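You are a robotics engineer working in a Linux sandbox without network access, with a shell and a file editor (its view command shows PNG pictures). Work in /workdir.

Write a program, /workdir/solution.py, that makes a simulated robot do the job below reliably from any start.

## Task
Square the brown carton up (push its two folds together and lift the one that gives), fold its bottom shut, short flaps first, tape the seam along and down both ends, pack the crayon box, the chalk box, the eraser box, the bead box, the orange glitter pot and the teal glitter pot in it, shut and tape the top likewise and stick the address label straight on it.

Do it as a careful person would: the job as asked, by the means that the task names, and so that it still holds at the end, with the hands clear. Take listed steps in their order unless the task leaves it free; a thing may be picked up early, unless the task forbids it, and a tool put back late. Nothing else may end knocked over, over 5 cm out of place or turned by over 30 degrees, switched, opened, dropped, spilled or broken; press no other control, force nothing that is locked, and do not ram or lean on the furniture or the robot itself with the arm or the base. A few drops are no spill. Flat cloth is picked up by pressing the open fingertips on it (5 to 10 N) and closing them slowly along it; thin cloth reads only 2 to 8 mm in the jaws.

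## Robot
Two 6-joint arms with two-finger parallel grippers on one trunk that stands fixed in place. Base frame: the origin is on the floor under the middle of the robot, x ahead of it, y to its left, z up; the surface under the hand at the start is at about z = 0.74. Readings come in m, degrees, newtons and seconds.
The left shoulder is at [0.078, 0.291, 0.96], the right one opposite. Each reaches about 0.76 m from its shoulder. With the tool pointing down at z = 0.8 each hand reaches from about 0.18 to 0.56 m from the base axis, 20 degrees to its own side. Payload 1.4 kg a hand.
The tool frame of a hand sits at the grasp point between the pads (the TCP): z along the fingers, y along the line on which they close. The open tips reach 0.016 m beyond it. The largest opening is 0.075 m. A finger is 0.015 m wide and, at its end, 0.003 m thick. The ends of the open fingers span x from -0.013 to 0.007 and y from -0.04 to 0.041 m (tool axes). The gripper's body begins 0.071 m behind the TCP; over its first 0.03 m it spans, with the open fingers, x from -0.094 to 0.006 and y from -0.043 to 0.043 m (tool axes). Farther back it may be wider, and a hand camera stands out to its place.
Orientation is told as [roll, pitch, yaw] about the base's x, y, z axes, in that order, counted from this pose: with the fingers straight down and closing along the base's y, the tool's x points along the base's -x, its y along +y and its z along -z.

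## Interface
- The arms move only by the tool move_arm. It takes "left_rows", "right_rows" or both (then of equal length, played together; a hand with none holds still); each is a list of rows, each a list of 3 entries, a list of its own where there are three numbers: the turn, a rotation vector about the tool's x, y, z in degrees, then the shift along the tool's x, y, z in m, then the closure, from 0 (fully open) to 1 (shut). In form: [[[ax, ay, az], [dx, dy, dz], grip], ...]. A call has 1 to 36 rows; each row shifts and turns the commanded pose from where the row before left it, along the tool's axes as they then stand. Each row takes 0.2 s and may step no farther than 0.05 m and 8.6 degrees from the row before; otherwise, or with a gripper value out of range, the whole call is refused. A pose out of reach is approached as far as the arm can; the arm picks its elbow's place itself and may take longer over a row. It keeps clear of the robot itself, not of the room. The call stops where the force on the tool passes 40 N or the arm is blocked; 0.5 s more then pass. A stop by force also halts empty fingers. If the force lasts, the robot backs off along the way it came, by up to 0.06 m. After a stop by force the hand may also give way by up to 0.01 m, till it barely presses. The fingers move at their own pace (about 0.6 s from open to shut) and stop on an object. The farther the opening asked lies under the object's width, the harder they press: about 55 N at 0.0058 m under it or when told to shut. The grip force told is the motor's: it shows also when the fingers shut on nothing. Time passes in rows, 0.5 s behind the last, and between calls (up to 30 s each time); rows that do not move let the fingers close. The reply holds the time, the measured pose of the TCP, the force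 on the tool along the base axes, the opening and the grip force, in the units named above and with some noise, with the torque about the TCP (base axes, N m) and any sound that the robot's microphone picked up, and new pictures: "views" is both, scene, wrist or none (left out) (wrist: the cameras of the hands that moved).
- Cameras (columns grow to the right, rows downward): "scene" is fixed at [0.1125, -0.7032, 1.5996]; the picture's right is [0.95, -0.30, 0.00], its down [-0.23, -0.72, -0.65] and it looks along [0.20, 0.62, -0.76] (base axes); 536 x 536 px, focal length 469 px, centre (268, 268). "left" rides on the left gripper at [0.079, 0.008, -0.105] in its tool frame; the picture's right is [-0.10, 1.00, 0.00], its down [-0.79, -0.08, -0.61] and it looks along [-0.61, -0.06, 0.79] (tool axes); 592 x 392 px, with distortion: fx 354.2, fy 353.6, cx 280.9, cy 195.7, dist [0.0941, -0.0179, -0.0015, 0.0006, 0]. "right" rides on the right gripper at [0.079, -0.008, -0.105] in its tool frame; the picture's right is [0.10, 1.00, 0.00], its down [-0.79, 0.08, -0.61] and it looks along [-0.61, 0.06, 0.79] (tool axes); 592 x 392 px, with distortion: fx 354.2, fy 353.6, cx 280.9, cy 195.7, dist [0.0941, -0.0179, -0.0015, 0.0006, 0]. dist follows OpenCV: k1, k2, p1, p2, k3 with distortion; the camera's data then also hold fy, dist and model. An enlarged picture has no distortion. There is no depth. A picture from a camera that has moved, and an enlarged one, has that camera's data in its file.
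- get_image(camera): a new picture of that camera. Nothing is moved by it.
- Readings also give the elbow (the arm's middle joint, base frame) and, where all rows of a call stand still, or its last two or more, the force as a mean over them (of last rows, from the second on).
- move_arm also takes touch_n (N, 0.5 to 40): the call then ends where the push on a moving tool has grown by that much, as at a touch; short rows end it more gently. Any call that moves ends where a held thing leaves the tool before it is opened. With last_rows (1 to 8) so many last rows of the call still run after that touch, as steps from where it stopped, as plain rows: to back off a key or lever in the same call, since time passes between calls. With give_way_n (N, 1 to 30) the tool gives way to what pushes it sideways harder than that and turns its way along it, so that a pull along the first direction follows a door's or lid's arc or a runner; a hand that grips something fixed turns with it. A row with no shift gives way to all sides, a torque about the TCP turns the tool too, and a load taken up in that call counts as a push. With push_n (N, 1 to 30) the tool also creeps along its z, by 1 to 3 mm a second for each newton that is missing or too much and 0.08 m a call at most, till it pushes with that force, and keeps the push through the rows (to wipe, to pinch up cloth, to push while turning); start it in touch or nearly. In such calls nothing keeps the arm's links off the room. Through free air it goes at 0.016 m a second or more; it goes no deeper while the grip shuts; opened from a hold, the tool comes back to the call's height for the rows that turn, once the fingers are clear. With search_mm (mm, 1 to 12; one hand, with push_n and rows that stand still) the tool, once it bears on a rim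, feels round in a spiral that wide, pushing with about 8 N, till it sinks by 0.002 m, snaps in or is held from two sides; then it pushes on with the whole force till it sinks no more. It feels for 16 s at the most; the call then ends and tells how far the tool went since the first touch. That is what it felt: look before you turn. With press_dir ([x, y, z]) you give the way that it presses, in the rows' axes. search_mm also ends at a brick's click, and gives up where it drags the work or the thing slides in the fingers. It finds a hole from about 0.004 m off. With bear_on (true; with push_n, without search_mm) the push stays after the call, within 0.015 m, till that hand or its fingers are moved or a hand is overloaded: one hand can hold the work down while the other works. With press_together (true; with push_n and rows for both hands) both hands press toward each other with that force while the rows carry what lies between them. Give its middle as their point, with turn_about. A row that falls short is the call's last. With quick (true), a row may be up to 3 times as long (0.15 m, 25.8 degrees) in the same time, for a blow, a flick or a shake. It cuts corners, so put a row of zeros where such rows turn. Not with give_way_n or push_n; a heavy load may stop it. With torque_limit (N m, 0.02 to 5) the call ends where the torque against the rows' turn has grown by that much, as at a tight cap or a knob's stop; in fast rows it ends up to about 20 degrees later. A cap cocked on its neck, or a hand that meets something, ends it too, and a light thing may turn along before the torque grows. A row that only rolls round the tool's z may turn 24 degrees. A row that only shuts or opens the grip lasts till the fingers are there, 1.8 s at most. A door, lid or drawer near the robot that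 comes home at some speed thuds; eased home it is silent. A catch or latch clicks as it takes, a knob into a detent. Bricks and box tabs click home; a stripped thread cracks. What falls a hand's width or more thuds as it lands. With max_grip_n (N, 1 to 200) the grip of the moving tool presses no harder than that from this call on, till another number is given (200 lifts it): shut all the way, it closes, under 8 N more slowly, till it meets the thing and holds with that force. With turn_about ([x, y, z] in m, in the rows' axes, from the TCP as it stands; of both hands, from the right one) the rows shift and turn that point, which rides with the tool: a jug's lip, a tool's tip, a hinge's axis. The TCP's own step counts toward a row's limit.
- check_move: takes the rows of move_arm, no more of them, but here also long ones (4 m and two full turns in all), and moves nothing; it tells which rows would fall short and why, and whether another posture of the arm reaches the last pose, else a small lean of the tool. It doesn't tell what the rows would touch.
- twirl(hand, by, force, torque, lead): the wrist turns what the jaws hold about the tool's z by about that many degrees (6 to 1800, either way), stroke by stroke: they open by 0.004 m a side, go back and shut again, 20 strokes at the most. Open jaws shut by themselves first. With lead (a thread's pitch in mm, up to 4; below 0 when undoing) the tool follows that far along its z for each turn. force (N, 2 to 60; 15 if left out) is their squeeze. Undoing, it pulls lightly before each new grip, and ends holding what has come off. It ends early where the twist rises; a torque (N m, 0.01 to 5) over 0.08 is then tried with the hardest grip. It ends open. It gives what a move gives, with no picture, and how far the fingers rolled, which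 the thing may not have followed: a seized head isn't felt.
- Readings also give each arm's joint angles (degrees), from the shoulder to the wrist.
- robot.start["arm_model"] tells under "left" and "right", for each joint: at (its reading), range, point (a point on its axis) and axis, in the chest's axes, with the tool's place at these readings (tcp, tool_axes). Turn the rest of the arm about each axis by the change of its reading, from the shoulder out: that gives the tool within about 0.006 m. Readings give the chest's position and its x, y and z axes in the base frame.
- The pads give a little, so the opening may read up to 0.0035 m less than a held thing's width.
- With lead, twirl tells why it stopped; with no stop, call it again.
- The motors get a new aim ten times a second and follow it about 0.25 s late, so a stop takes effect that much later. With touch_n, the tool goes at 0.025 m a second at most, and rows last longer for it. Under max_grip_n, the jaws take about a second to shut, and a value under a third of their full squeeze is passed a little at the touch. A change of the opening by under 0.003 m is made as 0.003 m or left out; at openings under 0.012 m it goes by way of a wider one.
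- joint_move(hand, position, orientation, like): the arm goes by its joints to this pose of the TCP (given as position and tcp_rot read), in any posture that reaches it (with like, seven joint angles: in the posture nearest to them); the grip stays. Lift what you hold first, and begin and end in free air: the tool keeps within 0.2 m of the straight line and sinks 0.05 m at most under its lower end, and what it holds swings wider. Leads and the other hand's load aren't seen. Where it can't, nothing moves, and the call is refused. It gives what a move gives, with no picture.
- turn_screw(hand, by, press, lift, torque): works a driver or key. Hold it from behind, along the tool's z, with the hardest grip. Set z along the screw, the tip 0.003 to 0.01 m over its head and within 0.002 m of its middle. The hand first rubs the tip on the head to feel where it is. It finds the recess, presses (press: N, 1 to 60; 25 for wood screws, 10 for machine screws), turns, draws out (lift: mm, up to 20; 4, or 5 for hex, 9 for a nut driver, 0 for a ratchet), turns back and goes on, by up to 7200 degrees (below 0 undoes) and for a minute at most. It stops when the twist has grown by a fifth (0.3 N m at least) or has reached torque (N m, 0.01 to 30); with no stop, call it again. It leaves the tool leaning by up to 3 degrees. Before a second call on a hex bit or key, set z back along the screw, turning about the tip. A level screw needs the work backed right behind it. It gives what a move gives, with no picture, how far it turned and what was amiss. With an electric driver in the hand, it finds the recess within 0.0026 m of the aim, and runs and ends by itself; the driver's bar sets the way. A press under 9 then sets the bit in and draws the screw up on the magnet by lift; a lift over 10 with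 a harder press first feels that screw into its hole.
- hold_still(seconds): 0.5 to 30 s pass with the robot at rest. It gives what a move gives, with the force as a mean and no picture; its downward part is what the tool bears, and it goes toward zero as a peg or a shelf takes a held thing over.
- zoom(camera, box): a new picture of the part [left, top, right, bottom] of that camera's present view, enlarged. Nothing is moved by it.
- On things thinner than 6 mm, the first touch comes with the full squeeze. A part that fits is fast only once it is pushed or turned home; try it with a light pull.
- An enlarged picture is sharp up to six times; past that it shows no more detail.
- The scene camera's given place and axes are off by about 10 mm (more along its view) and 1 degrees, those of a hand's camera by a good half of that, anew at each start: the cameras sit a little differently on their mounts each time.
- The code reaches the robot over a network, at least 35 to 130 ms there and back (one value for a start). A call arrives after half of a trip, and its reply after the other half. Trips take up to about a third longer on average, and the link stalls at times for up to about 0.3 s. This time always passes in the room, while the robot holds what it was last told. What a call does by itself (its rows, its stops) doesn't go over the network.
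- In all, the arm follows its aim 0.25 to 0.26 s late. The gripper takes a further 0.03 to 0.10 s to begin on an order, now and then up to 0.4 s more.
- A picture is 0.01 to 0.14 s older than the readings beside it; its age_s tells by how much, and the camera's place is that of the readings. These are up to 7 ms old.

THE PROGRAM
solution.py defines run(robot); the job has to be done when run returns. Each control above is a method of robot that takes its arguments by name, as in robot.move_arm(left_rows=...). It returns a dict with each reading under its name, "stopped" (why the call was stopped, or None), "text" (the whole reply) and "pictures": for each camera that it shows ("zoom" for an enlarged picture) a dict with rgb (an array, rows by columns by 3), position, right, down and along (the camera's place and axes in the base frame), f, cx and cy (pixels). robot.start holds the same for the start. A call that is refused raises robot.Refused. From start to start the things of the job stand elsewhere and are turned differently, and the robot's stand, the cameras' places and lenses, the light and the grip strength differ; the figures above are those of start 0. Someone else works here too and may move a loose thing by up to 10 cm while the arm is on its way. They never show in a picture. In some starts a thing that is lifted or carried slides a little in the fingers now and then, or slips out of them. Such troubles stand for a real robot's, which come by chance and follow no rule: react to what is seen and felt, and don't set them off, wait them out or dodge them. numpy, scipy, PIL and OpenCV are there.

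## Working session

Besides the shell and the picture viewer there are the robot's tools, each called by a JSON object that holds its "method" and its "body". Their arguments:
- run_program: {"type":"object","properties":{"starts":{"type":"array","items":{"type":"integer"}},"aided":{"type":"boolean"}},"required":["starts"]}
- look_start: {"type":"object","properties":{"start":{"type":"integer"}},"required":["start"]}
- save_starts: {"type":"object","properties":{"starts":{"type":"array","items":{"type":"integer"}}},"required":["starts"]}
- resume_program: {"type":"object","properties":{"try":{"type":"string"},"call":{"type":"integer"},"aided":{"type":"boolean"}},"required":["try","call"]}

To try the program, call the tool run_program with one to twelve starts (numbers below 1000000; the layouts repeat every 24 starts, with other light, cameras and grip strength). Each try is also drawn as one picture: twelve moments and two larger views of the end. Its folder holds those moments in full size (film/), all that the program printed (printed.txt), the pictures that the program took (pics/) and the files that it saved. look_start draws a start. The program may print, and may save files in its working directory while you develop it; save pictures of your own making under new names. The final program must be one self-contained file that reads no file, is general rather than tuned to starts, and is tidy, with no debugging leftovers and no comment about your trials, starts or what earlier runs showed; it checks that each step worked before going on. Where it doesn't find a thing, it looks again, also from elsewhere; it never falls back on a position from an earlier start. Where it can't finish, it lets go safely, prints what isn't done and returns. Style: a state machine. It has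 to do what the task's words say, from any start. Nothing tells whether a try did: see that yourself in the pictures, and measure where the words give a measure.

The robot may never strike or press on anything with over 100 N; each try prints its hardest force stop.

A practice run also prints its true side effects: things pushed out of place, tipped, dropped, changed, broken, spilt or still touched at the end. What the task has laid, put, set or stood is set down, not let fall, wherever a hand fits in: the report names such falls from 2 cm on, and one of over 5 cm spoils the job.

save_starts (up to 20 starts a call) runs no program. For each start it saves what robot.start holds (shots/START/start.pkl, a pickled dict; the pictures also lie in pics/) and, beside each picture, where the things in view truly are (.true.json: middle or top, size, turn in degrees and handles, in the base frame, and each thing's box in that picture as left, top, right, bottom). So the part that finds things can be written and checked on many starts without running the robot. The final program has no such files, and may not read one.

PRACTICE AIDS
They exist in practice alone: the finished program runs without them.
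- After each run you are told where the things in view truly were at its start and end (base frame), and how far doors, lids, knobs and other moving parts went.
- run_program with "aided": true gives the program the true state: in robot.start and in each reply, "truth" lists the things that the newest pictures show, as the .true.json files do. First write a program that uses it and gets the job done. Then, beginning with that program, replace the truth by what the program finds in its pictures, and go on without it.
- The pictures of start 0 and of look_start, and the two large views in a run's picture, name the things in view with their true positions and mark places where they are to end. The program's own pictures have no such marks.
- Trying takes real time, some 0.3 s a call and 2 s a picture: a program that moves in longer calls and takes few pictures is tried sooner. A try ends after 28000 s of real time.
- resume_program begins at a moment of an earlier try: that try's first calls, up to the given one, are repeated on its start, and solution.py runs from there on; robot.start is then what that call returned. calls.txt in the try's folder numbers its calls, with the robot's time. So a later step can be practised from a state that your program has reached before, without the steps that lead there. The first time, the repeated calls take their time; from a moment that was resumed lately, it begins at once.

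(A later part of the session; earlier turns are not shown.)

```bash
cd /workdir; cat src/d_body.py
```

```text
# ---------------------------------------------------------------- moving and looking

STAND = block(BASE, (-.16, -.44, .5), (.16, .44, .935))
MAST = block(BASE, (-.16, -.05, .8), (-.03, .05, 1.7))
CLUTTER = block(BASE, (.15, -1, .5), (1.2, 1, .80))
PARK = {"left": Pose(vec(.24, .56, .95), rot(Z, 40) @ DOWN), "right": Pose(vec(.13, -.6, .95), rot(Z, -62) @ DOWN)}
TABLE_TOP = block(BASE, (.15, -1, .5), (1.2, 1, TABLE))
HAND_ROOM, ELBOW_ROOM, FREE_AIR = .025, .018, .022
FREE = np.zeros(3)
SIGHT = unit(vec(0, -.15, 1))
ATTITUDES = np.array([pointing(toward, tilt, roll) for toward in range(-120, 121, 20) for tilt in (12, 24, 36, 48, 60, 72)
                      for roll in range(-180, 180, 30)])


def crowding(rooms, enough=18):
    """The cost of the poses on a way (last axis) that have less than enough room."""
    return (np.maximum(enough - rooms, 0) ** 2).sum(-1)


def smoothest(rooms, costs=0.0):
    """One attitude for each row of rooms, with room in each and little turning between them."""
    turns = np.degrees(np.arccos(np.clip((np.einsum("aij,bij->ab", ATTITUDES, ATTITUDES) - 1) / 2, -1, 1)))
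    total, choices = 30 * ATTITUDES[:, 2, 2], []
    for cost in crowding(rooms[:, :, None]) + costs:
        steps = total + .04 * turns ** 2
        choices.append(steps.argmin(1))
        total = steps.min(1) + cost
    chosen = [total.argmin()]
    for choice in choices[:0:-1]:
        chosen.insert(0, choice[chosen[0]])
    log("  attitudes", ints([r[c] for r, c in zip(rooms, chosen)]), ints(100 * ATTITUDES[chosen[0], :, 2]), ints(100 * ATTITUDES[chosen[-1], :, 2]))
    return ATTITUDES[chosen]


class Body:
    """Both arms and the cameras, worked in true coordinates."""

    def __init__(self, robot):
        self.robot = robot
        self.arms = {hand: Arm(hand, robot.start) for hand in HANDS}
        self.left, self.right = self.arms["left"], self.arms["right"]
        self.scene = Camera(robot.start["pictures"]["scene"])
        self.scene_error = BASE
        self.gains = {name: np.ones(3) for name in HANDS + ("scene",)}
        self.things = {}
        self.random = np.random.default_rng(1)

    def read(self, reply):
        for arm in self.arms.values():
            arm.read(reply)
        return reply

    def other(self, hand):
        return self.right if hand == "left" else self.left

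    def play(self, paths, **options):
        """Run rows of (motor angles, grip, force) for one or both hands.

        Each joint is told a little more than wanted, to make up for its friction."""
        count = max(len(path) for path in paths.values())
        commands = {hand: [] for hand in paths}
        for hand, path in paths.items():
            arm = self.arms[hand]
            aim, lead = arm.aim, arm.lead
            for q, grip, force in list(path) + [path[-1]] * (count - len(path)):
                pushed = np.clip(lead + 4 * (q - aim), np.minimum(lead, -FRICTION), np.maximum(lead, FRICTION))
                aim, lead, bias = q, pushed, arm.bias_for(q, force)
                p, R, _, _ = chain(hand, np.clip(aim + lead + bias, LIMITS[:, 0] + .5, LIMITS[:, 1] - .5))
                commands[hand].append((Pose(p[0], R[0]), grip, aim, lead, bias, force))
        steps, origins = {hand: [] for hand in paths}, []
        for k in range(count):
            spans = {hand: (commands[hand][k - 1][0] if k else self.arms[hand].sent, commands[hand][k][0])
                     for hand in paths}
            parts = int(max(max(norm(b.p - a.p) / .0495, norm(rotvec(a.R.T @ b.R)) / 8.5)
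                            for a, b in spans.values())) + 1
            origins += [k] * parts
            for hand, (a, b) in spans.items():
                steps[hand] += [(a.toward(b, (n + 1) / parts),) + commands[hand][k][1:] for n in range(parts)]
        for first in range(0, len(origins), 36):
            stopped = self.send({hand: rows[first:first + 36] for hand, rows in steps.items()}, options)
            if stopped:
                emptied = re.search(r"row (\d+).*the held thing left", stopped)
                if not emptied or any(self.arms[hand].held and self.arms[hand].width < .01 for hand in paths):
                    raise Trouble(stopped[:100])
                done = origins[min(first + int(emptied.group(1)), len(origins)) - 1]
                return self.play({hand: path[min(done, len(path) - 1):] for hand, path in paths.items()}, **options)

    def send(self, steps, options):
        """One call of the robot; gives the reason if it ended early."""
        arguments = dict(options)
        for hand, rows in steps.items():
            arm = self.arms[hand]
            arguments[hand + "_rows"] = []
            for pose, arm.grip, arm.aim, arm.lead, arm.bias, arm.force in rows:
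                step = arm.sent.inverse() @ pose
                arguments[hand + "_rows"].append([rotvec(step.R).tolist(), step.p.tolist(), float(arm.grip)])
                arm.sent = pose
        reply = self.read(self.robot.move_arm(**arguments))
        stopped = reply["stopped"] or ("out of reach" if "out of reach" in reply["text"] else None)
        if stopped:
            self.left.astray = self.right.astray = True
            for hand in steps:
                arm = self.arms[hand]
                arm.sent, arm.aim, arm.force = read_pose(reply, hand), arm.q, np.zeros(3)
                arm.lead = arm.bias = np.zeros(6)
        return stopped

    def move(self, left=None, right=None, speed=.15, spin=35, **options):
        """Take the hands through poses in straight lines, in step with each other.

        An entry is a pose, a grip, a force to press with, or a tuple of these."""
        ways = {hand: way if isinstance(way, list) else [way]
                for hand, way in (("left", left), ("right", right)) if way is not None}
        paths = {hand: [] for hand in ways}
        now = {hand: [self.arms[hand].aimed, self.arms[hand].grip, self.arms[hand].force] for hand in ways}
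        for k in range(max(len(way) for way in ways.values())):
            goals = {hand: list(now[hand]) for hand in ways}
            for hand, way in ways.items():
                entry = way[min(k, len(way) - 1)]
                for part in entry if type(entry) is tuple else [entry]:
                    goals[hand][0 if isinstance(part, Pose) else 1 + np.ndim(part)] = part
            rows = int(max(max(norm(goals[hand][0].p - now[hand][0].p) / speed,
                               norm(rotvec(now[hand][0].R.T @ goals[hand][0].R)) / spin,
                               norm(goals[hand][2] - now[hand][2]) / 12)
                           for hand in ways) * 5 - 1e-3) + 1
            for hand, (goal, grip, force) in goals.items():
                start, _, before = now[hand]
                paths[hand] += [(start.toward(goal, part), grip, before + part * (force - before))
                                for part in np.arange(1, rows + 1) / rows]
            now = goals
        self.play({hand: list(self.arms[hand].in_joints(path)) for hand, path in paths.items()}, **options)

    def settle(self, *hands, within=.0015, tries=3):
        """In free air, work off what friction and load have left of the way."""
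        for _ in range(tries):
            paths = {}
            for arm in (self.arms[hand] for hand in hands):
                pose, aimed = arm.pose, arm.aimed
                if norm(pose.p - aimed.p) + .002 * norm(rotvec(pose.R.T @ aimed.R)) > within + .001:
                    short = arm.aim - arm.q + WIND_UP * arm.strain
                    way = np.sign(short)
                    enough = np.maximum(way * arm.lead + np.abs(short), np.minimum(
                        .85 * FRICTION, way * arm.strain + 1.7 * FRICTION))
                    arm.lead = np.where(np.abs(short) > .12, way * np.minimum(enough, 4 + arm.weight), arm.lead)
                    paths[arm.hand] = [(arm.aim, arm.grip, arm.force)] * 2
            if not paths:
                return
            self.play(paths)

    def bear(self, hand, way, most=5.0, speed=.06):
        """Go through (pose, force) steps against something that yields, pressing harder where the hand lags."""
        more = np.zeros(3)
        for pose, force in way:
            self.move(**{hand: (pose, force + more)}, speed=speed)
            more = more + .7 * self.arms[hand].wanting
            more *= min(1, most / (norm(more) + 1e-9))

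    def drag(self, lefts, rights, force):
        """Press a thing on the table with both hands and lead it through poses, pulling harder where they lag."""
        pulls = np.zeros((2, 3))
        for poses in [*zip(lefts, rights), (lefts[-1], rights[-1])]:
            self.move(*((pose, pull - force * Z) for pose, pull in zip(poses, pulls)), speed=.05, spin=20); arms("drag")
            pulls = (pulls + .5 * vec(self.left.wanting, self.right.wanting) * vec(1, 1, 0)).clip(-3, 3)

    def clamp(self, lefts, rights, force):
        """Lead a thing between the two hands' fingertips through poses, as long as it stays between them.

        They press along the line between them as it is at each step, or else the soft arms would skew."""
        span = norm(lefts[0] @ TIP - rights[0] @ TIP)
        for left, right in zip([lefts[0], *lefts], [rights[0], *rights]):
            axis = unit(self.left.tip - self.right.tip)
            self.move((left, -force * axis), (right, force * axis), speed=.05, spin=20); dbg("clamp")
            if norm(self.left.tip - self.right.tip) < span - .022:
                return

    def shut(self, hand, force=200):
        """Close the jaws with at most this force, and wait until they are at rest."""
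        for _ in range(4):
            before = self.arms[hand].width
            self.move(**{hand: [1] * 3}, max_grip_n=force)
            if before - self.arms[hand].width < .001:
                return

    def wait(self, seconds):
        self.read(self.robot.hold_still(seconds=seconds))

    def clearance(self, hand, q, obstacles, partner=None, width=None, touched=()):
        """For each row of motor angles, the least distance of the arm and its load from things.

        Only the fingertips may meet what is `touched`; `partner` is the other arm's motor angles."""
        middles, radii = self.arms[hand].balls(q, width)
        gaps = [(distance_to(box, middles) - radii).min(1) for box in obstacles]
        gaps += [np.delete(distance_to(box, middles) - radii, TIP_BALLS, 1).min(1) + .004 for box in touched]
        slim = np.minimum(radii[4:], .022)
        gaps += [(distance_to(box, middles[:, 4:]) - slim).min(1) for box in (STAND, MAST)]
        own = np.linalg.norm(middles[:, 9:, None] - middles[:, None, :3], axis=-1)
        gaps.append((own - radii[9:, None] - radii[:3]).min((1, 2)) - .04)
        if partner is not None:
            theirs, their_radii = self.other(hand).balls(partner)
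            apart = np.linalg.norm(middles[:, :, None] - theirs[0], axis=-1)
            mine, other = (size + ELBOW_ROOM * (np.arange(len(size)) < 6) for size in (radii, their_radii))
            gaps.append((apart - mine[:, None] - other).min((1, 2)) - HAND_ROOM)
        return np.min(gaps, 0)

    def ease(self, hand, poses, obstacles=(), **more):
        """For a stack of poses: the room at each, in degrees or millimetres, whichever is less."""
        q = self.arms[hand].angles(poses)
        room = room_in_joints(q)
        hopeful = room > -5
        if hopeful.any():
            room[hopeful] = np.minimum(room[hopeful], 1000 * self.clearance(hand, q[hopeful], obstacles, **more) + 5)
        return room

    def easiest(self, hand, ways, obstacles=(), **more):
        """For ways of equally many poses: the least room on each."""
        poses = stack([pose for way in ways for pose in way])
        return self.ease(hand, poses, obstacles, **more).reshape(len(ways), -1).min(1)

    def rooms(self, hand, points, obstacles, touched):
        """The room for shut fingertips at each point (rows) in each attitude; `touched` has a list for each point."""
        return np.array([self.ease(hand, tip_at(point, ATTITUDES), obstacles, width=0, touched=there)
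                         for point, there in zip(points, touched)])

    def attitude(self, hand, points, obstacles, touched, partners, enough=18):
        """The tool axes with the most room for shut fingertips at these points, wherever the other arm is."""
        rooms = self.rooms(hand, points, obstacles, touched)
        chosen = np.argsort(-np.min(rooms, 0))[:250]
        rooms = [room[chosen] for room in rooms] + [
            self.ease(hand, tip_at(point, ATTITUDES[chosen]), width=0, partner=q) for q in partners for point in points[1:]]
        best = np.argmin(crowding(np.transpose(rooms), enough) + 30 * ATTITUDES[chosen, 2, 2])
        log("  attitude", hand, ints(np.array(rooms)[:, best]), ints(100 * ATTITUDES[chosen[best], :, 2]))
        return ATTITUDES[chosen[best]]

    @property
    def outlines(self):
        """What a hand in free air keeps away from."""
        return [CLUTTER, *(getattr(thing, "hull", thing) for thing in self.things.values())]

    @property
    def surroundings(self):
        """All things but the carton."""
        return [thing for name, thing in self.things.items() if name != "carton"]

    @property
    def solids(self):
        """The same in detail, for a hand that is in among it."""
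        return [TABLE_TOP, *(part for thing in self.things.values() for part in getattr(thing, "panels", [thing]))]

    def way_out(self, hand, q, width=None):
        """Motor angles of a short straight way from these angles into free air."""
        arm, more = self.arms[hand], dict(partner=self.other(hand).q, width=width)
        if self.clearance(hand, q[None], self.outlines, **more)[0] > FREE_AIR:
            return q[None]
        pose, count = arm.pose_at(q), 1500
        mix, scatter, length = self.random.uniform((0, 0, .015), (1, 1, .2), (count, 3)).T[:, :, None]
        shift = length * unit(mix * Z - (1 - mix) * pose.R[:, 2] + .5 * scatter * self.random.normal(size=(count, 3)))
        turn = 2.5 * length * scatter * self.random.normal(size=(count, 3))

        def angles(chosen, parts):
            R = Rotation.from_rotvec((turn[chosen, None] * parts[:, None] ** 2).reshape(-1, 3)).as_matrix()
            tips = pose @ TIP + (shift[chosen, None] * parts[:, None]).reshape(-1, 3)
            return arm.angles(tip_at(tips, R @ pose.R))

        least_room = min(3.0, room_in_joints(q))
        ends = angles(np.arange(count), np.ones(1))
        lack = np.maximum(FREE_AIR - self.clearance(hand, ends, self.outlines, **more),
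                          .01 * (least_room - room_in_joints(ends))).clip(0)
        cost = length[:, 0] + .1 * np.linalg.norm(turn, axis=1) + 20 * lack
        chosen, parts = np.argsort(cost)[:160], np.linspace(0, 1, 11)
        ways = angles(chosen, parts)
        gaps = self.clearance(hand, ways, self.solids, **more).reshape(len(chosen), -1)
        wanted = np.minimum(.015, gaps[:, :1] + .25 * length[chosen] * parts)
        lack = np.maximum(wanted - gaps, .01 * (least_room - room_in_joints(ways).reshape(gaps.shape))).max(1)
        best = np.argmin(cost[chosen] + 20 * lack)
        if lack[best] > .004 or cost[chosen[best]] > .25: log("way_out", hand, "lack %.3f cost %.2f start %.3f" % (lack[best], cost[chosen[best]], gaps[0, 0]))
        return ways.reshape(len(chosen), -1, 6)[best]

    def route(self, hand, start, goal, width=None):
        """Motor angles of a way through free air: straight, or by one or two stops."""
        more = dict(obstacles=self.outlines, partner=self.other(hand).q, width=width)
        ends = np.array([start, goal])
        at_ends = self.clearance(hand, ends, **more) - .003
        room = min(3.0, *room_in_joints(ends))

        def shortfall(stops):
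            q = np.vstack([np.linspace(a, b, int(np.abs(b - a).max() / 2.5) + 2) for a, b in zip(stops, stops[1:])])
            wanted = np.minimum(.03, (at_ends + .0007 * np.abs(q[:, None] - ends).max(-1)).min(1))
            return max((wanted - self.clearance(hand, q, **more)).max(), .01 * (room - room_in_joints(q).min()))

        ways = [[start, goal]]
        for k in range(400):
            spread = vec(20, 22, 22, 25, 18, 10) * (.2 + k / 200)
            parts = [self.random.uniform(.15, .85)] if k % 2 else [.15, .85]
            lifted = spread * (self.random.normal(size=6) - vec(0, .7, .2, .3, 0, 0))
            ways.append([start] + [start + part * (goal - start) + lifted
                                   + .4 * spread * self.random.normal(size=6) for part in parts] + [goal])
        ways.sort(key=lambda stops: sum(norm((b - a) * vec(2, 2, 2, 1, 1, .5)) for a, b in zip(stops, stops[1:])))
        best, least = None, np.inf
        for k in range(1200):
            stops = ways[k] if k < len(ways) else [start, *(
                stop + 5 * self.random.normal(size=6) for stop in (best if len(best) > 2 else ways[1])[1:-1]), goal]
            lack = shortfall(stops)
            if lack < least:
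                best, least = stops, lack
            if least <= .00001 * k:
                return best
        raise Trouble(f"no free way for the {hand} arm")

    def leave(self, hand):
        """Draw the hand out from among things."""
        self.follow(hand, [(self.way_out(hand, self.arms[hand].aim), .45, self.arms[hand].grip)])

    def regain(self, hand):
        """Rows are steps from the commanded pose, which is only roughly known after a stop. So name it outright."""
        arm = self.arms[hand]
        self.leave(hand)
        turn = Rotation.from_matrix(arm.sent.R @ DOWN).as_euler("xyz", degrees=True)
        with suppress(self.robot.Refused):
            reply = self.robot.joint_move(hand=hand, position=arm.sent.p.tolist(), orientation=turn.tolist(), like=arm.joints)
            arm.astray = bool(self.read(reply)["stopped"])

    def travel(self, hand, pose, grip=None, pace=1.0):
        """Go to a pose through free air, round whatever is in the way."""
        arm = self.arms[hand]
        if arm.astray:
            self.regain(hand)
        goal = arm.angles(pose)
        if room_in_joints(goal) < -3:
            raise Trouble(f"the {hand} arm cannot reach")
        width = None if grip is None else WIDEST * (1 - grip)
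        out, into = self.way_out(hand, arm.aim), self.way_out(hand, goal, width)[::-1]
        across = self.route(hand, out[-1], into[0], None if grip is None else max(width, arm.width))
        grip = arm.grip if grip is None else grip
        self.follow(hand, [(out, .45, arm.grip), (np.array(across), pace, grip), (into, .45, grip)])

    def follow(self, hand, legs):
        """Run legs of (stops, pace, grip), straight in the motors' angles from stop to stop."""
        path = []
        for stops, pace, grip in legs:
            if len(stops) < 2:
                continue
            q = np.vstack([np.linspace(a, b, 12, endpoint=False) for a, b in zip(stops, stops[1:])] + [stops[-1]])
            p, R, _, _ = chain(hand, q)
            turns = Rotation.from_matrix(R[:-1].transpose(0, 2, 1) @ R[1:]).magnitude()
            rows = np.max([np.linalg.norm(np.diff(p, axis=0), axis=1) / .042, np.degrees(turns) / 7.5,
                           np.abs(np.diff(q, axis=0)).max(1) / 11], 0) / pace
            rows = np.r_[0, np.cumsum(rows)]
            times = np.r_[np.linspace(0, rows[-1], int(rows[-1]) + 2)[1:], rows[-1]]
            path += [(vec(*(np.interp(t, rows, joint) for joint in q.T)), grip, FREE) for t in times]
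        if path:
            self.play({hand: path})

    def approach(self, hand, pose, grip=None, back=.05):
        """Travel to where a straight run along the fingers leads to the pose."""
        self.travel(hand, drawn_back(pose, back), grip)
        self.settle(hand)

    def park(self, *hands):
        for hand in hands:
            if norm(self.arms[hand].aimed.p - PARK[hand].p) > .03:
                self.travel(hand, PARK[hand])

    def eye(self, hand):
        """The true pose of a hand's camera in the tool's axes."""
        arm = self.arms[hand]
        return Pose(arm.mount.p + arm.errors[16:19], from_rotvec(arm.errors[19:22]) @ arm.mount.R)

    def picture(self, name, box=None):
        """A picture, or an enlarged part of one, in the table's usual colours and with the camera's true pose."""
        if box is None:
            camera = Camera(self.robot.get_image(camera=name)["pictures"][name])
        else:
            camera = Camera(self.robot.zoom(camera=name, box=[int(side) for side in box])["pictures"]["zoom"])
        gains = colour_gains(camera.rgb)
        if gains is not None:
            self.gains[name] = gains
        camera.rgb = camera.rgb * self.gains[name].astype(np.float32)
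        camera.pose = self.scene_error @ camera.pose if name == "scene" else self.arms[name].pose @ self.eye(name)
        for arm in self.arms.values():
            middles, radii = arm.balls(arm.q[None])
            camera.hide(middles[0], radii)
        return camera

    def look(self, around, size=.25):
        """The scene camera's picture, enlarged round a point."""
        seen = self.scene.placed(self.scene_error @ self.scene.pose)
        rows, columns = seen.clear.shape
        half = min(seen.f[0] * size / norm(around - seen.pose.p), rows / 2 - 1)
        u, v = np.clip(seen.project(around), half, vec(columns, rows) - half - 1)
        return self.picture("scene", (u - half, v - half, u + half, v + half))

    def overview(self):
        """The scene camera's whole picture at twice its size, pieced together from four."""
        v, u = (side // 2 for side in self.scene.clear.shape)
        pieces = [[self.picture("scene", (left, top, left + u, top + v)) for left in (0, u)] for top in (0, v)]
        camera = pieces[0][0]
        camera.rgb, camera.clear = (np.vstack([np.hstack([getattr(piece, part) for piece in row]) for row in pieces])
                                    for part in ("rgb", "clear"))
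        return camera

    def viewpoint(self, hand, target, distance, R):
        """The tool pose with these axes whose camera has the target over the fingertips."""
        return Pose(target - R @ (self.eye(hand) @ (distance * SIGHT)), R)

    def lookout(self, hand, target, distance, side=Z):
        """The tool pose from which a hand's camera sees a target, from as near to one side as the arm easily gets."""
        arm, poses = self.arms[hand], self.viewpoint(hand, target, distance, ATTITUDES)
        rooms = self.ease(hand, poses, self.outlines, partner=self.other(hand).q)
        best = np.argmin(crowding(rooms[:, None], 28) + 300 * ATTITUDES @ self.eye(hand).R @ SIGHT @ unit(side)
                         + .15 * np.abs(arm.angles(poses) - arm.aim).sum(1))
        return Pose(poses.p[best], poses.R[best])

    def view(self, hand, target, distance=.28, side=Z):
        self.travel(hand, self.lookout(hand, target, distance, side), 0)
        self.wait(.5)
        return self.picture(hand)

    @property
    def idle(self):
        """The hands that neither hold nor press anything."""
        return [hand for hand, arm in self.arms.items() if arm.held is None and not arm.pinching and not arm.force.any()]

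    def unblock(self, points):
        """Park the idle hands that hide some of these points from the scene camera."""
        eye = self.scene.pose.p
        for hand in self.idle:
            middles, radii = self.arms[hand].balls(self.arms[hand].q[None])
            if (np.linalg.norm(np.cross(unit(points - eye)[:, None], middles[0] - eye), axis=-1) < radii).any(1).mean() > .08:
                self.park(hand)
```

```bash
cd /workdir; cat src/h_job.py
```

```text
# ---------------------------------------------------------------- laying out the work

def work_spot(card, on_table):
    """The carton as it is to stand: in easy reach, well on the table and clear of the card."""
    def cost(carton):
        return abs(carton.pose.p[0] - .47) + 10 * (max(.13 - on_table(carton.pose.p), 0) + max(.04 - gap(carton.hull, [card]), 0))

    return min((standing(x, -.05 - .5 * max(x - .47, 0), -38) for x in np.arange(.43, .531, .005)), key=cost)


def work_zones(carton, beside=.14):
    """What must be free round the carton, for the hands and for the gun."""
    ground = level(*carton.pose.p[:2], TABLE, carton.pose.yaw)
    return [block(ground, (-.2, -.14, 0), (.15, beside, .06)), block(ground, (-.2, -.04, 0), (.22, .04, .06))]


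def squaring_room(body, flat, work):
    squaring = Squaring(body, flat)
    return min(squaring.room, StandingUp(body, "left", LEFT, squaring.lying(65), work._replace(corner=65)).room)


def squaring_spot(body, flat, work):
    """The place nearest to the flat carton where it can be squared and stood up."""
    places = [level(x, y, TABLE, yaw) for x in (.43, .45, .47, .49) for y in (0, .04, .08, .12) for yaw in (-100, -90, -80)]
    places = [place for place in places if gap(moved(FLAT, place), [body.things["card"]]) > .015]
    places.sort(key=lambda place: norm(place.p - flat.p) + .002 * abs(wrap(place.yaw - flat.yaw)))
    rooms = []
    for place in [flat] + places:
        rooms.append(squaring_room(body, place, work))
        if rooms[-1] > (8 if place is flat else 11):
            break
    log("  squaring rooms", ints(rooms))
    return ([flat] + places)[int(np.argmax(rooms))]


# ---------------------------------------------------------------- the job

ANY_CARD = block(BASE, (.6, -.45, .7), (1.2, .4, 1.04))
SQUARE, LABEL_ON, GUN_BACK = "square the carton up", "stick the label on", "put the tape gun back"
SHUT_END = {end: f"fold the {end} shut and tape it" for end in ("bottom", "top")}
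PACK = {name: f"pack the {name}" for name in GOODS}


class Job:
    """The state machine. Each state does one step, checks it and names the next state.

    After trouble the hands let go and draw back, and the state begins again with a new look."""

    TRIES = {"make_room": 16, "place_flat": 14, "square": 8, "true_up": 6, "centre": 12, "turn": 10, "pack": 8}
    AFTER_TROUBLE = {"fold": "review", "tape": "review", "check_tape": "review", "lean": "review", "pack": "centre"}

    def __init__(self, robot):
        self.body = Body(robot)
        self.eyes = Eyes(self.body)
        self.state, self.visits = "find_carton", Counter()
        self.todo = [SQUARE, SHUT_END["bottom"], *PACK.values(), SHUT_END["top"], LABEL_ON]
        self.flat = self.flat_goal = self.carton = self.work = None
        self.gun_home = self.gun_rest = self.gun_grip = self.in_hand = None

    def step(self):
        self.visits[self.state] += 1
        if self.visits[self.state] > self.TRIES.get(self.state, 5):
            print(f"{self.state}: giving up")
            self.state = "return_gun" if GUN_BACK in self.todo and self.state != "return_gun" else None
            return
        try:
            self.state = getattr(self, self.state)()
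        except Exception as trouble:
            print(f"{self.state}: {trouble}"); log("TROUBLE", self.state, trouble, where(trouble))
            self.state = self.AFTER_TROUBLE.get(self.state, self.state)
            self.recover()

    def recover(self):
        for _ in range(3):
            try:
                return self.let_go()
            except Exception as trouble:
                print(f"letting go: {trouble}"); log("TROUBLE", "let_go", trouble, where(trouble))

    def let_go(self):
        """Put down what is held, stop pressing, and draw the hands back."""
        body = self.body
        if "gun" not in body.things and self.gun_rest is not None and holds_gun(body):
            self.lay_gun(self.gun_rest)
        if self.in_hand and body.left.width > .02:
            self.put_aside()
        self.in_hand = None
        for hand, arm in body.arms.items():
            arm.carry()
            body.move(**{hand: [FREE] + [closure(arm.width + .02)] * 3 * arm.pinching}, max_grip_n=200)
        for hand in HANDS:
            body.leave(hand)
        body.park(*HANDS)

    def done(self, step):
        if step in self.todo:
            self.todo.remove(step)
            self.visits.clear()

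    @property
    def end(self):
        """The end of the carton that is being shut."""
        return "bottom" if SHUT_END["bottom"] in self.todo else "top"

    def see_carton(self, **doubt):
        carton = self.eyes.carton(self.carton, **doubt) or self.eyes.carton(self.carton, **{**doubt, "spread": .05, "turn": 20})
        if carton is None:
            raise Trouble("the carton is not as expected")
        self.carton = carton
        return carton

    # -------------------------------------------------------------- getting ready

    def find_carton(self):
        body = self.body
        body.move(left=0.0, right=0.0)
        body.things["card"] = ANY_CARD
        self.flat = self.eyes.flat()
        self.eyes.seek("card")
        return "calibrate"

    def calibrate(self):
        body, sightings = self.body, {}
        for hand, arm in body.arms.items():
            sightings[hand] = []
            for pose in calibration_poses(body, hand, self.flat, 11):
                body.travel(hand, pose)
                body.wait(.5)
                camera = body.picture(hand)
                edges = aligned_on_flat(camera, self.flat)
                if edges is not None:
                    sightings[hand].append(Sighting(arm.q - WIND_UP * arm.strain, camera, edges))
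            body.park(hand)
        before, self.flat = self.flat, self.eyes.flat(self.flat)
        camera = body.look(self.flat.p, .28)
        edges = aligned_on_flat(camera, self.flat)
        if not near(before, self.flat, .005, 1.5) or edges is None or min(map(len, sightings.values())) < 6:
            return "calibrate"
        self.flat, misfits = calibrate(body, self.flat, sightings, [Sighting(None, camera, edges)]); log("calibrated", {h: len(s) for h, s in sightings.items()}, np.round(misfits, 1), self.flat.p, self.flat.yaw)
        return "survey"

    def survey(self):
        body, eyes = self.body, self.eyes
        eyes.table = None
        missing = eyes.seek("card", "gun", "feeder", *GOODS)
        if missing:
            raise Trouble("not to be seen: " + ", ".join(missing))
        self.work = work_spot(body.things["card"], eyes.on_table)
        self.flat = eyes.flat(self.flat)
        self.flat_goal = squaring_spot(body, self.flat, self.work); log("  work", self.work.pose.p, "flat", self.flat.p, round(self.flat.yaw), "->", self.flat_goal.p, round(self.flat_goal.yaw))
        return "shift_gun"

    def zones(self, beside=.14):
        """What must be kept free for the steps to come."""
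        zones = work_zones(self.work, beside)
        if SQUARE in self.todo:
            zones += [moved(FLAT, frame) for frame in sliding_way(self.flat, self.flat_goal, FLAT, self.body.things["card"])]
            zones.append(block(self.flat_goal, (-.225, -.09, 0), (.225, .09, .06)))
        return zones

    def fetch_gun(self, grip=None):
        """Take the gun up in this grip, or in the plain one that reaches it."""
        body, eyes = self.body, self.eyes
        for _ in range(4):
            gun = eyes.places["gun"] if "gun" in body.things else eyes.find("gun")
            chosen = grip or plain_grip(body, gun)
            over_gun(body, gun, chosen)
            if eyes.confirm("gun", "right") and take_gun(body, eyes.places["gun"], chosen):
                return chosen
            body.right.carry()
        raise Trouble("the tape gun could not be taken")

    def lay_gun(self, place):
        lay_gun(self.body, place)
        self.eyes.note("gun", place)
        if not self.eyes.confirm("gun", "right"):
            raise Trouble("the tape gun does not lie where it was put")

    def shift_gun(self):
        """Lay the gun out of the way, and turned so that it can be taken for taping."""
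        body, eyes = self.body, self.eyes
        self.gun_grip = self.fetch_gun()
        self.gun_rest = eyes.places["gun"]
        if self.gun_home is None:
            self.gun_home = eyes.places["gun"]
            self.todo.append(GUN_BACK)
        self.gun_rest = gun_rest(body, self.gun_grip, self.zones() + body.surroundings, eyes.on_table)
        self.lay_gun(self.gun_rest)
        body.park("right")
        return "make_room"

    def take(self, name, to_pack):
        """Take up one of the goods; tell whether the jaws hold it."""
        body, eyes = self.body, self.eyes
        grip, _ = best_grip(body, name, eyes.places[name], to_pack)
        over_good(body, name, eyes.places[name], grip)
        if not eyes.confirm(name, "left"):
            return False
        self.in_hand = name
        if not pick(body, name, eyes.places[name], grip):
            raise Trouble(f"the {name} is not held")
        return True

    def put_aside(self):
        body, good = self.body, GOODS[self.in_hand]
        spots = grid((.27, .18), (.6, .56), .02, TABLE).reshape(-1, 3)
        gaps = np.min([distance_to(zone, spots) for zone in self.zones(.17)] + [self.eyes.on_table(spots)], 0)
        place = set_aside(body, self.in_hand, spots[gaps > good.size[0] / 2 + .025, :2])
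        self.eyes.note(self.in_hand, place)
        self.in_hand = None

    def make_room(self):
        """Move the goods that lie in the way of the work."""
        for name in GOODS:
            if name not in self.body.things:
                self.eyes.find(name)
            if gap(self.body.things[name], self.zones(.17)) < .008:
                if self.take(name, False):
                    self.put_aside()
                return "make_room"
        self.body.park("left")
        return "place_flat"

    # -------------------------------------------------------------- opening the carton

    def place_flat(self):
        body = self.body
        self.flat = self.eyes.flat(self.flat)
        if near(self.flat, self.flat_goal, .01, 4) or squaring_room(body, self.flat, self.work) > 8:
            return "square"
        way = sliding_way(self.flat, self.flat_goal, FLAT, body.things["card"])
        self.flat = slide(body, way, FLAT, FLAT_PRESSES)
        body.things["carton"] = moved(FLAT, self.flat)
        body.park(*HANDS)
        return "place_flat"

    def square(self):
        body = self.body
        squaring = Squaring(body, self.flat)
        width, force = ((.012, 18), (.015, 21), (.009, 21))[(self.visits["square"] - 1) % 3]
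        squaring.reach(width)
        if not near(self.eyes.flat(self.flat), self.flat, .006, 2) or not squaring.pop(force):
            return "place_flat"
        squaring.open(); dbg("opened")
        self.carton = squaring.lying(62)
        return "stand_up"

    def stand_up(self):
        body = self.body
        body.things["carton"] = self.carton
        body.park("right")
        lying = self.see_carton(spread=.02, shear=14)
        if lying.corner < 15:
            return "place_flat"
        upright = self.work._replace(corner=lying.corner)
        StandingUp(body, "left", LEFT, lying, upright).stand()
        self.carton = upright
        return "true_up"

    def true_up(self):
        """Bring the tube to its spot and square it, with the far flap leaned in as a brace."""
        carton = self.see_carton(spread=.02, turn=10, shear=12)
        lean_far_flap(self.body, carton, truing_shapes(carton, self.work)); dbg("trued")
        self.carton = self.work.folded([FAR], 25)
        return "crease"

    def crease(self):
        body, carton = self.body, self.see_carton(shear=10, bend=(6, 15, 6, 6))
        if carton.upper[FAR] < 10 or not near(carton.pose, self.work.pose, .025, 8):
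            self.let_go()
            return "true_up"
        crease_far_flap(body, carton); dbg("creased")
        self.carton = body.things["carton"] = carton.folded([FAR], 60)._replace(corner=90.0)
        body.move(left=[closure(.045)] * 3 + [body.left.aimed.shifted(.045 * Z)], speed=.08)
        body.park(*HANDS)
        carton = self.see_carton(shear=6, bend=(6, 15, 6, 6))
        if carton.upper[FAR] < 42 or abs(carton.corner - 90) > 9:
            return "crease"
        self.done(SQUARE)
        return "centre"

    # -------------------------------------------------------------- shutting and taping an end

    def fold(self):
        body, carton = self.body, self.carton
        folding = Folding(body, carton._replace(corner=90.0))
        if carton.upper[LEFT] < 30:
            folding.short_flaps(body)
        folding.left_flap(body)
        self.carton = folding.right_flap(body, self.eyes)
        return "tape"

    def see_flaps(self):
        """See from all sides how the upper flaps stand; tell whether they are shut."""
        self.carton = self.carton._replace(upper=(70.0, 70.0, 25.0, 45.0))
        carton = self.see_carton(views=3, spread=.025, turn=10, shear=4, bend=(25,) * 4)
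        if min(carton.upper[RIGHT:]) > 78:
            self.carton = carton._replace(upper=SHUT)
        return self.carton.upper == SHUT

    def review(self):
        return "check_tape" if self.see_flaps() else "centre"

    def tape(self):
        body = self.body
        if not body.left.force.any():
            self.carton = hold_shut(body, self.eyes, self.carton)
        self.fetch_gun(REVERSED)
        carton = self.see_carton(spread=.008, turn=3, bend=(0, 0, 15, 15))
        if min(carton.upper) < 78:
            raise Trouble("the flaps are not shut")
        carton = self.carton = carton._replace(upper=SHUT)
        taping = Taping(body, carton)
        taping.begin(); dbg("begun")
        taping.hold_down(carton); dbg("held")
        taping.finish(); dbg("cut")
        self.lay_gun(self.gun_rest)
        body.move(left=[FREE, body.left.aimed.shifted(.04 * Z)])
        body.park(*HANDS)
        return "check_tape"

    def check_tape(self):
        self.carton = self.see_carton(bend=(0,) * 4)._replace(upper=SHUT)
        if self.eyes.tape_missing(self.carton):
            self.see_flaps()
            return "centre"
        end = self.end
        self.done(SHUT_END[end])
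        return "turn" if end == "bottom" else "label"

    def turn(self):
        """Tip the carton from its open flaps onto its end, and from there stand it on its bottom."""
        body = self.body
        carton = self.carton = self.eyes.posture(self.carton)
        if carton.pose.R[2, 2] < .5:
            self.carton = standing(*self.work.pose.p[:2], self.work.pose.yaw, lower=SHUT)
            StandingUp(body, "right", FAR, carton, self.carton).stand()
        elif carton.lower == SHUT:
            if not near(carton.pose, self.work.pose, .01, 3.5):
                self.slide_carton(self.work.pose)
            return "centre"
        elif near(carton.pose, self.work.pose, .03, 12):
            self.carton = postures(carton)[1]
            tip_over(body, carton)
        else:
            self.slide_carton(self.work.pose)
        body.park(*HANDS)
        return "turn"

    def slide_carton(self, goal):
        body, carton = self.body, self.carton
        shape = moved(carton.hull, carton.pose.inverse())
        way = sliding_way(carton.pose, level(*goal.p[:2], carton.pose.p[2], goal.yaw), shape, body.things["card"])
        self.carton = body.things["carton"] = carton._replace(pose=slide(body, way, shape, CARTON_CLAMPS))
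        self.see_carton(bend=(6 * (carton.upper != SHUT),) * 4)

    def centre(self):
        if not near(self.carton.pose, self.work.pose, .018, 7):
            self.slide_carton(self.work.pose)
            return "centre"
        if self.end == "top" and set(PACK.values()) & set(self.todo):
            return "pack"
        if self.carton.upper == SHUT:
            return "tape"
        return "lean" if self.carton.upper[FAR] < 10 else "fold"

    def pack(self):
        body = self.body
        name = next(name for name, step in PACK.items() if step in self.todo)
        place = self.eyes.places[name] if name in body.things else self.eyes.find(name)
        to_pack = best_grip(body, name, place, True)[1] > 6
        if not self.take(name, to_pack):
            return "pack"
        if not to_pack:
            self.put_aside()
            return "pack"
        put_in(body, self.carton, name)
        self.in_hand = None
        if self.eyes.in_carton(name, self.carton) or self.eyes.seek(name):
            self.done(PACK[name])
        self.see_carton(spread=.006, turn=3); inside_view(self)
        return "centre"

    def lean(self):
        self.body.park("left")
        lean_far_flap(self.body, self.carton)
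        self.carton = self.carton.folded([FAR], 25)
        self.body.park("right")
        self.see_carton(bend=(6, 15, 6, 6))
        return "centre"

    # -------------------------------------------------------------- the label, and clearing up

    def label(self):
        body, eyes = self.body, self.eyes
        body.travel("right", body.lookout("right", eyes.places["feeder"].shifted(.075 * Z).p, .25))
        if not eyes.confirm("feeder", "right"):
            return "label"
        labelling = Labelling(body, eyes.places["feeder"].shifted(.075 * Z), self.carton)
        labelling.take(); label_view(self, labelling, "taken")
        labelling.bring(); label_view(self, labelling, "laid")
        for _ in range(3):
            laid = eyes.label(labelling.place, LAYING[2])
            if laid is None:
                raise Trouble("the label is not in the hand")
            if near(laid, labelling.place, .02, 8):
                break
            labelling.correct(laid)
        labelling.stick()
        labelling.smooth()
        body.park(*HANDS); label_view(self, labelling, "smoothed")
        stuck = eyes.label(labelling.place)
        if stuck and near(stuck, labelling.place, .03, 10):
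            self.done(LABEL_ON)
        return "return_gun"

    def return_gun(self):
        body, carton = self.body, self.see_carton(bend=(0,) * 4)

        def in_the_way(shift):
            hull = Block(carton.hull.pose.shifted(shift), carton.hull.half)
            room = min(1000 * gun_room(self.gun_home, [hull]), grip_rooms(body, [self.gun_home], [self.gun_grip], [hull])[0] + 4)
            return room < (22 if shift.any() else 10) - 15 * (grip_rooms(body, [self.gun_home], [self.gun_grip])[0] < 18)

        shift = next(y * Y for y in np.arange(0, .3, .01) if y > .28 or not in_the_way(y * Y))
        if shift.any():
            self.slide_carton(carton.pose.shifted(shift))
            return "return_gun"
        self.fetch_gun(self.gun_grip)
        self.lay_gun(self.gun_home)
        body.park(*HANDS)
        self.done(GUN_BACK)
        return None


def run(robot):
    job = Job(robot)
    while job.state:
        job.step()
    print("Not done: " + "; ".join(job.todo) if job.todo else "The carton is packed, taped and labelled.")
```

```bash
cd /workdir; cat src/f_carton.py src/g1_square.py
```

```text
# ---------------------------------------------------------------- the opened carton

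LONG, SHORT, FLAP, SKIN = .2135, .1535, .075, .0018
NEAR, FAR, RIGHT, LEFT = range(4)
HINGE_HEIGHT = (.0425, .0425, .0465, .0465)
HALF_WIDTH = (SHORT / 2, SHORT / 2, LONG / 2, LONG / 2)
SLIT = .0035


class Carton(namedtuple("Carton", "pose corner upper lower")):
    """The carton about its middle: x along the long walls, z toward the flaps being worked on.

    `corner` is the angle between its walls. `upper` and `lower` hold the angles of the flaps at the
    two ends (0 open, 90 shut), named as they stand for taping: the short ones NEAR and FAR, then
    the long ones RIGHT and LEFT."""

    def hinge(self, side, end=1):
        """A flap's hinge: x points into the carton, z along the open flap."""
        across = SHORT / 2 * vec(cos(self.corner), sin(self.corner), 0)
        place, yaw = [(-LONG / 2 * X, self.corner - 90), (LONG / 2 * X, self.corner + 90),
                      (-across, 90), (across, -90)][side]
        turn = rot(Z, yaw) if end > 0 else rot(Z, yaw) @ rot(X, 180)
        return self.pose @ Pose(place + end * HINGE_HEIGHT[side] * Z, turn)

    def flap_frame(self, side, end=1, angle=None):
        angle = (self.upper if end > 0 else self.lower)[side] if angle is None else angle
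        return self.hinge(side, end) @ Pose(np.zeros(3), rot(Y, angle))

    def flap(self, side, end=1, angle=None):
        half = HALF_WIDTH[side] - SLIT
        return block(self.flap_frame(side, end, angle), (-SKIN, -half, 0), (SKIN, half, FLAP))

    def flaps_up(self, but):
        """The upper flaps that still stand, but for one."""
        return [self.flap(side) for side in range(4) if side != but and self.upper[side] < 80]

    def wall(self, side):
        half = HALF_WIDTH[side]
        return block(self.hinge(side), (-SKIN, -half, -2 * HINGE_HEIGHT[side]), (SKIN, half, 0))

    @property
    def walls(self):
        return [self.wall(side) for side in range(4)]

    @property
    def panels(self):
        return self.walls + [self.flap(side, end) for end in (1, -1) for side in range(4)]

    @property
    def hull(self):
        """The smallest box along its own axes that holds it."""
        points = self.pose.local(np.vstack([corners_of(panel) for panel in self.panels]))
        return block(self.pose, points.min(0), points.max(0))

    def on_flap(self, side, angle, radius=.055, along=0.0):
        """Where a fingertip is when it bears on the outside of an upper flap."""
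        return self.flap_frame(side, 1, angle) @ vec(-.004, along, radius)

    def folded(self, sides, angle):
        return self._replace(upper=tuple(angle if side in sides else was for side, was in enumerate(self.upper)))


OPEN, SHUT = (0.0,) * 4, (90.0,) * 4


def standing(x, y, yaw, corner=90.0, upper=OPEN, lower=OPEN):
    """The carton standing on its lower flaps, open or shut."""
    height = HINGE_HEIGHT[LEFT] + (FLAP if lower == OPEN else SKIN)
    return Carton(level(x, y, TABLE + height, yaw), corner, upper, lower)


# ---------------------------------------------------------------- sliding, squaring and standing up

FLAT = block(BASE, (-.18, -.1215, 0), (.18, .1215, .013))
FLAT_PRESSES = [(vec(*a, .012), vec(*b, .012)) for a, b in (
    ((-.15, 0), (.15, 0)), ((-.08, 0), (.15, 0)), ((-.15, .09), (.15, -.09)), ((-.15, -.09), (.15, .09)), ((-.15, .09), (.15, .09)),
    ((-.15, -.09), (.15, -.09)), ((-.08, .09), (.08, -.09)), ((-.08, -.09), (.08, .09)), ((.07, -.09), (.07, .09)))]
CARTON_CLAMPS = [(vec(-LONG / 2 - .003, 0, 0), vec(LONG / 2 + .003, 0, 0))] + [
    (vec(x, SHORT / 2 + .003, 0), vec(x, -SHORT / 2 - .003, 0)) for x in (-.06, 0, .06)]


def sliding_way(start, goal, shape, card):
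    """Frames from one place to another, bent away from the card. `shape` is the thing's block in its frame."""
    way = [start]
    steps = int(max(norm(goal.p - start.p) / .02, abs(wrap(goal.yaw - start.yaw)) / 8)) + 1
    for step in range(steps):
        way.append(start.toward(goal, (step + 1) / steps))
        while gap(moved(shape, way[-1]), [card]) < .012:
            way[-1] = way[-1].shifted(-.003 * X)
    return way


def slide(body, way, shape, pairs):
    """Slide a thing through frames with a fingertip of each hand, at the best of these pairs of points, as far as the
    arms allow. The flat carton is pressed from above, the opened one from two sides. Returns the frame it has come to."""
    touched = [[TABLE_TOP, moved(shape, frame)] for frame in way]
    plans = []
    for pair in pairs + [pair[::-1] for pair in pairs]:
        spots = np.array([frame @ np.array(pair) for frame in way])
        apart = (spots[:, 0] - spots[:, 1])[:, 1] > -.03
        if apart[:2].all():
            rooms = [body.rooms(hand, spots[:, k], body.surroundings, touched) for k, hand in enumerate(HANDS)]
            least = np.minimum.accumulate(np.where(apart, np.min([room.max(1) for room in rooms], 0), -9))
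            count = int((least > 6).sum())
            plans.append((count + .01 * least[count - 1] + .3 * min(spots[:max(count, 1), :, 0].min(), .34), count, spots, rooms))
    for _, count, spots, rooms in sorted(plans, key=lambda plan: -plan[0]):
        if count < 2:
            break
        pushes = np.tile(-Z, (count, 2, 1)) if shape is FLAT else unit(spots[:count, ::-1] - spots[:count])
        poses = [[tip_at(*both) for both in zip(spots[:, k], smoothest(rooms[k][:count], -25 * pushes[:, k] @ ATTITUDES[:, :, 2].T))]
                 for k in range(2)]
        gaps = [body.clearance("left", body.left.angles(left)[None], [], body.right.angles(right), 0)[0]
                for left, right in zip(*poses)]
        count = int((np.minimum.accumulate(gaps) > .003).sum())
        if count < 2:
            continue
        log("  slide", count, "of", len(way), ints(1000 * way[0].local(spots[0]).ravel()), ints(1000 * np.array(gaps)))
        first, last = ([poses[k][n].shifted(-.018 * pushes[n, k]) for k in range(2)] for n in (0, count - 1))
        for hand, pose in zip(HANDS, first):
            body.approach(hand, pose.shifted(.015 * Z), 1, 0)
        body.move(*([first[k], poses[k][0]] for k in range(2)), speed=.04)
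        if shape is FLAT:
            body.drag(poses[0][:count], poses[1][:count], 4)
        else:
            body.clamp(poses[0][:count], poses[1][:count], 9)
        body.move(*([(pose, FREE), pose.shifted(.02 * Z)] for pose in last), speed=.06)
        return way[count - 1]
    raise Trouble("the carton cannot be slid")


class Squaring:
    """The left fingertip backs the fold that stays; the right one pushes the other fold, lifts it and leads
    it over the top, well beyond square, because the board springs back.

    The layers part only if both folds are pushed just between them. So each hand slides in on the table,
    leaning so far, and with its jaws so wide, that the leading edge of a fingertip is at that height."""

    OPENING = ((35, 10), (45, 6), (60, 4), (75, 3), (90, 2), (105, 2))
    PITCHES = (-20, -10, 0, 10, 20, 30)

    def __init__(self, body, flat):
        self.body, self.flat, self.pitch, self.room = body, flat, {}, 99.0
        for hand, keys in (("left", lambda: [self.above("left"), self.backing(15), self.backing(105), *self.retreat("left")]),
                           ("right", lambda: [self.above("right"), self.finger("right", .2, .003, 30),
                                              *map(self.leading, (45, 90, 134)), *self.retreat("right")])):
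            ways = []
            for self.pitch[hand] in self.PITCHES:
                ways.append(keys())
            rooms = body.easiest(hand, ways, [body.things["card"], body.things["feeder"]], width=0)
            best = np.argmin(crowding(rooms[:, None], 14) + np.abs(self.PITCHES))
            self.pitch[hand], self.room = self.PITCHES[best], min(self.room, rooms[best])

    def finger(self, hand, x, z, lean):
        R, pitch = rot(Z, 90) @ rot(X, lean) @ DOWN, self.pitch[hand]
        return self.flat @ tip_at(vec(x, 0, z) - .007 * abs(sin(pitch)) * R[:, 2], R @ rot(Y, pitch))

    def above(self, hand, height=.05):
        return self.finger(hand, -.197, height, -35) if hand == "left" else self.finger(hand, .203, height, 30)

    @staticmethod
    def fold(corner):
        """Where the fold that stays is: it is pushed along, to keep the other in reach."""
        return -.18 + .065 * min(corner - 15, 75) / 75

    def backing(self, corner):
        return self.finger("left", self.fold(corner) - .004, .003, -35 - 10 * (corner - 15) / 90)

    def leading(self, corner):
        return self.finger("right", self.fold(corner) + LONG + SHORT * cos(corner) + .002 * sin(corner),
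                           .002 + SHORT * sin(corner), np.interp(corner, [0, 90, 135], [30, 40, 35]))

    def retreat(self, hand):
        if hand == "left":
            return [self.finger("left", self.fold(90) - x, z, lean) for x, z, lean in ((.034, .02, -45), (.074, .06, -35), (.12, .1, -25))]
        return [self.leading(134).shifted(self.flat.R @ vec(x, 0, z)) for x, z in ((.01, .03), (.06, .075), (.16, .09))]

    def lying(self, corner):
        middle = vec(self.fold(90) + LONG / 2 + SHORT / 2 * cos(corner), 0, SKIN + SHORT / 2 * sin(corner))
        return Carton(self.flat @ Pose(middle, rot(X, 90)), corner, OPEN, OPEN)

    def reach(self, width):
        self.body.travel("left", self.above("left"), 1)
        self.body.travel("right", self.above("right"), closure(width))

    def pop(self, force):
        """Push the folds together and lift one; tell whether it gave, and else lay it down again."""
        body, along = self.body, self.flat.R[:, 0]
        left, right = (lambda *key, hand=hand: self.finger(hand, *key) for hand in HANDS)
        body.move(self.above("left", .015), self.above("right", .017))
        body.settle("left", "right")
        body.move([(self.above("left", .001), -2 * Z), left(-.184, .001, -35), *[force * along - 2 * Z] * 2],
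                  [(self.above("right", .003), -3 * Z), right(.188, .003, 30), *[-force * along - 3 * Z] * 2], speed=.04)
        flat_span = norm(body.left.tip - body.right.tip); arms("pressed %.1f" % (1000 * flat_span))
        body.move(right=[(right(.186, .03, 30), -force * along), right(.178, .062, 30)], speed=.035); arms("lifted %.1f" % (1000 * norm(body.left.tip - body.right.tip)))
        if norm(body.left.tip - body.right.tip) < flat_span - .003:
            return True
        body.move([3 * along, (self.above("left", .015), FREE)],
                  [(right(.188, .008, 30), -3 * along), (self.above("right", .017), FREE)], speed=.05)
        return False

    def open(self):
        body, along = self.body, self.flat.R[:, 0]
        body.move([(self.backing(corner), force * along) for corner, force in self.OPENING],
                  [(self.leading(corner), 1, -force * along - 3 * Z * (corner > 70)) for corner, force in self.OPENING],
                  speed=.07); dbg("at 105")
        body.move([(pose, FREE) for pose in self.retreat("left")], -3.5 * Z)
        body.move(right=[self.leading(corner) for corner in (115, 125, 134)], speed=.08); dbg("at 134")
        body.move(right=[(pose, FREE) for pose in self.retreat("right")], speed=.1)


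class StandingUp:
    """A hand pinches the open flap that lies on top, lifts the carton by it and stands it on its other end.

    The hand has to come from above. So its lower finger first tips the carton up until the flap is in line with
    the jaws (parts -1 to 0 of the way); only then do they shut."""

    DEPTH = .048
    PARTS = (.1, .2, .3, .4, .5, .6, .7, .8, .9, 1)

    def __init__(self, body, hand, side, lying, upright):
        self.body, self.hand, self.arm = body, hand, body.arms[hand]
        self.start, self.end = lying.hinge(side), upright.hinge(side)
        self.turn = wrap(heading(self.end.R[:, 1]) - heading(self.start.R[:, 1]))
        self.corners = self.start.local(corners_of(lying.hull))
        self.pivot = vec(self.corners[:, 0].max(), 0, self.corners[:, 2].min())
        options = [(slope, lean, flip, skew, along) for slope in (15, 25, 35, 45) for lean in (-15, 0, 15) for flip in (1, -1)
                   for skew in range(-60, 61, 15) for along in (-.02, .02)]
        rooms = np.minimum(
            body.easiest(hand, [[self.before(option), self.pose(-1, option)] for option in options], lying.flaps_up(side), width=WIDEST),
            body.easiest(hand, [[self.pose(part, option) for part in (0, .35, .6, .9, 1)] for option in options],
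                         body.surroundings, width=.02))
        best = np.argmin(crowding(rooms[:, None], 12) + [1.5 * slope - .6 * lean + .3 * abs(skew) for slope, lean, _, skew, _ in options])
        self.option, self.room = options[best], rooms[best]

    def opening(self, part, option):
        return 0 if part > 0 else min(self.DEPTH * np.tan(np.radians(8 - part * (option[0] - 8))) + .02, WIDEST)

    def pose(self, part, option):
        slope, lean, flip, skew, along = option
        tipped = slope - 8
        pitch = np.interp(part, [-1, 0, .7, 1], [0, tipped, 85, 90])
        R = rot(Z, self.turn * np.interp(part, [.25, .9], [0, 1])) @ self.start.R @ rot(Y, -pitch)
        p = self.start @ (self.pivot - rot(Y, -min(pitch, tipped)) @ self.pivot)
        p += np.interp(part, [.1, .9], [0, 1]) * (self.end.p - p)
        p[2] = TABLE - (self.corners @ R[2]).min() + np.interp(part, [0, .1, .7, .9, 1], [0, .025, .033, .017, 0])
        bend = np.interp(part, [0, .1, 1], [0, 8, lean])
        edge = Pose(p, R @ rot(Y, -bend)) @ Pose(FLAP * Z, rot(Y, -np.interp(part, [-1, 0, .1], [slope, 8, 0])))
        above = max(self.opening(part, option) / 2 - SKIN, 0)
        return edge @ tip_at(vec(-above, along, -self.DEPTH), axes(sin(skew) * Y - cos(skew) * Z, y=flip * X))

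    def before(self, option):
        return self.pose(-1, option).shifted(.055 * self.start.R[:, 2] + (.0005 * option[0] - .02) * Z)

    def move(self, way, **more):
        self.body.move(**{self.hand: way}, **more)

    def stand(self):
        log("  stand", self.option, round(self.room))
        way = [(self.pose(part, self.option), closure(self.opening(part, self.option))) for part in (-1, -.75, -.5, -.25, 0)]
        self.body.approach(self.hand, self.before(self.option), way[0][1], 0)
        self.move([way[0][0].shifted(-.003 * Z), *way, 1, 1, 1], speed=.06); dbg("pinched")
        if not .001 < self.arm.width < .008:
            raise Trouble("the flap is not between the jaws")
        self.move([self.pose(part, self.option) for part in self.PARTS], speed=.1, spin=30); dbg("stood")
        self.body.settle(self.hand, tries=1)
        self.move([closure(.04)] * 3)
        self.move(self.arm.aimed.shifted(.06 * Z), speed=.08)
```

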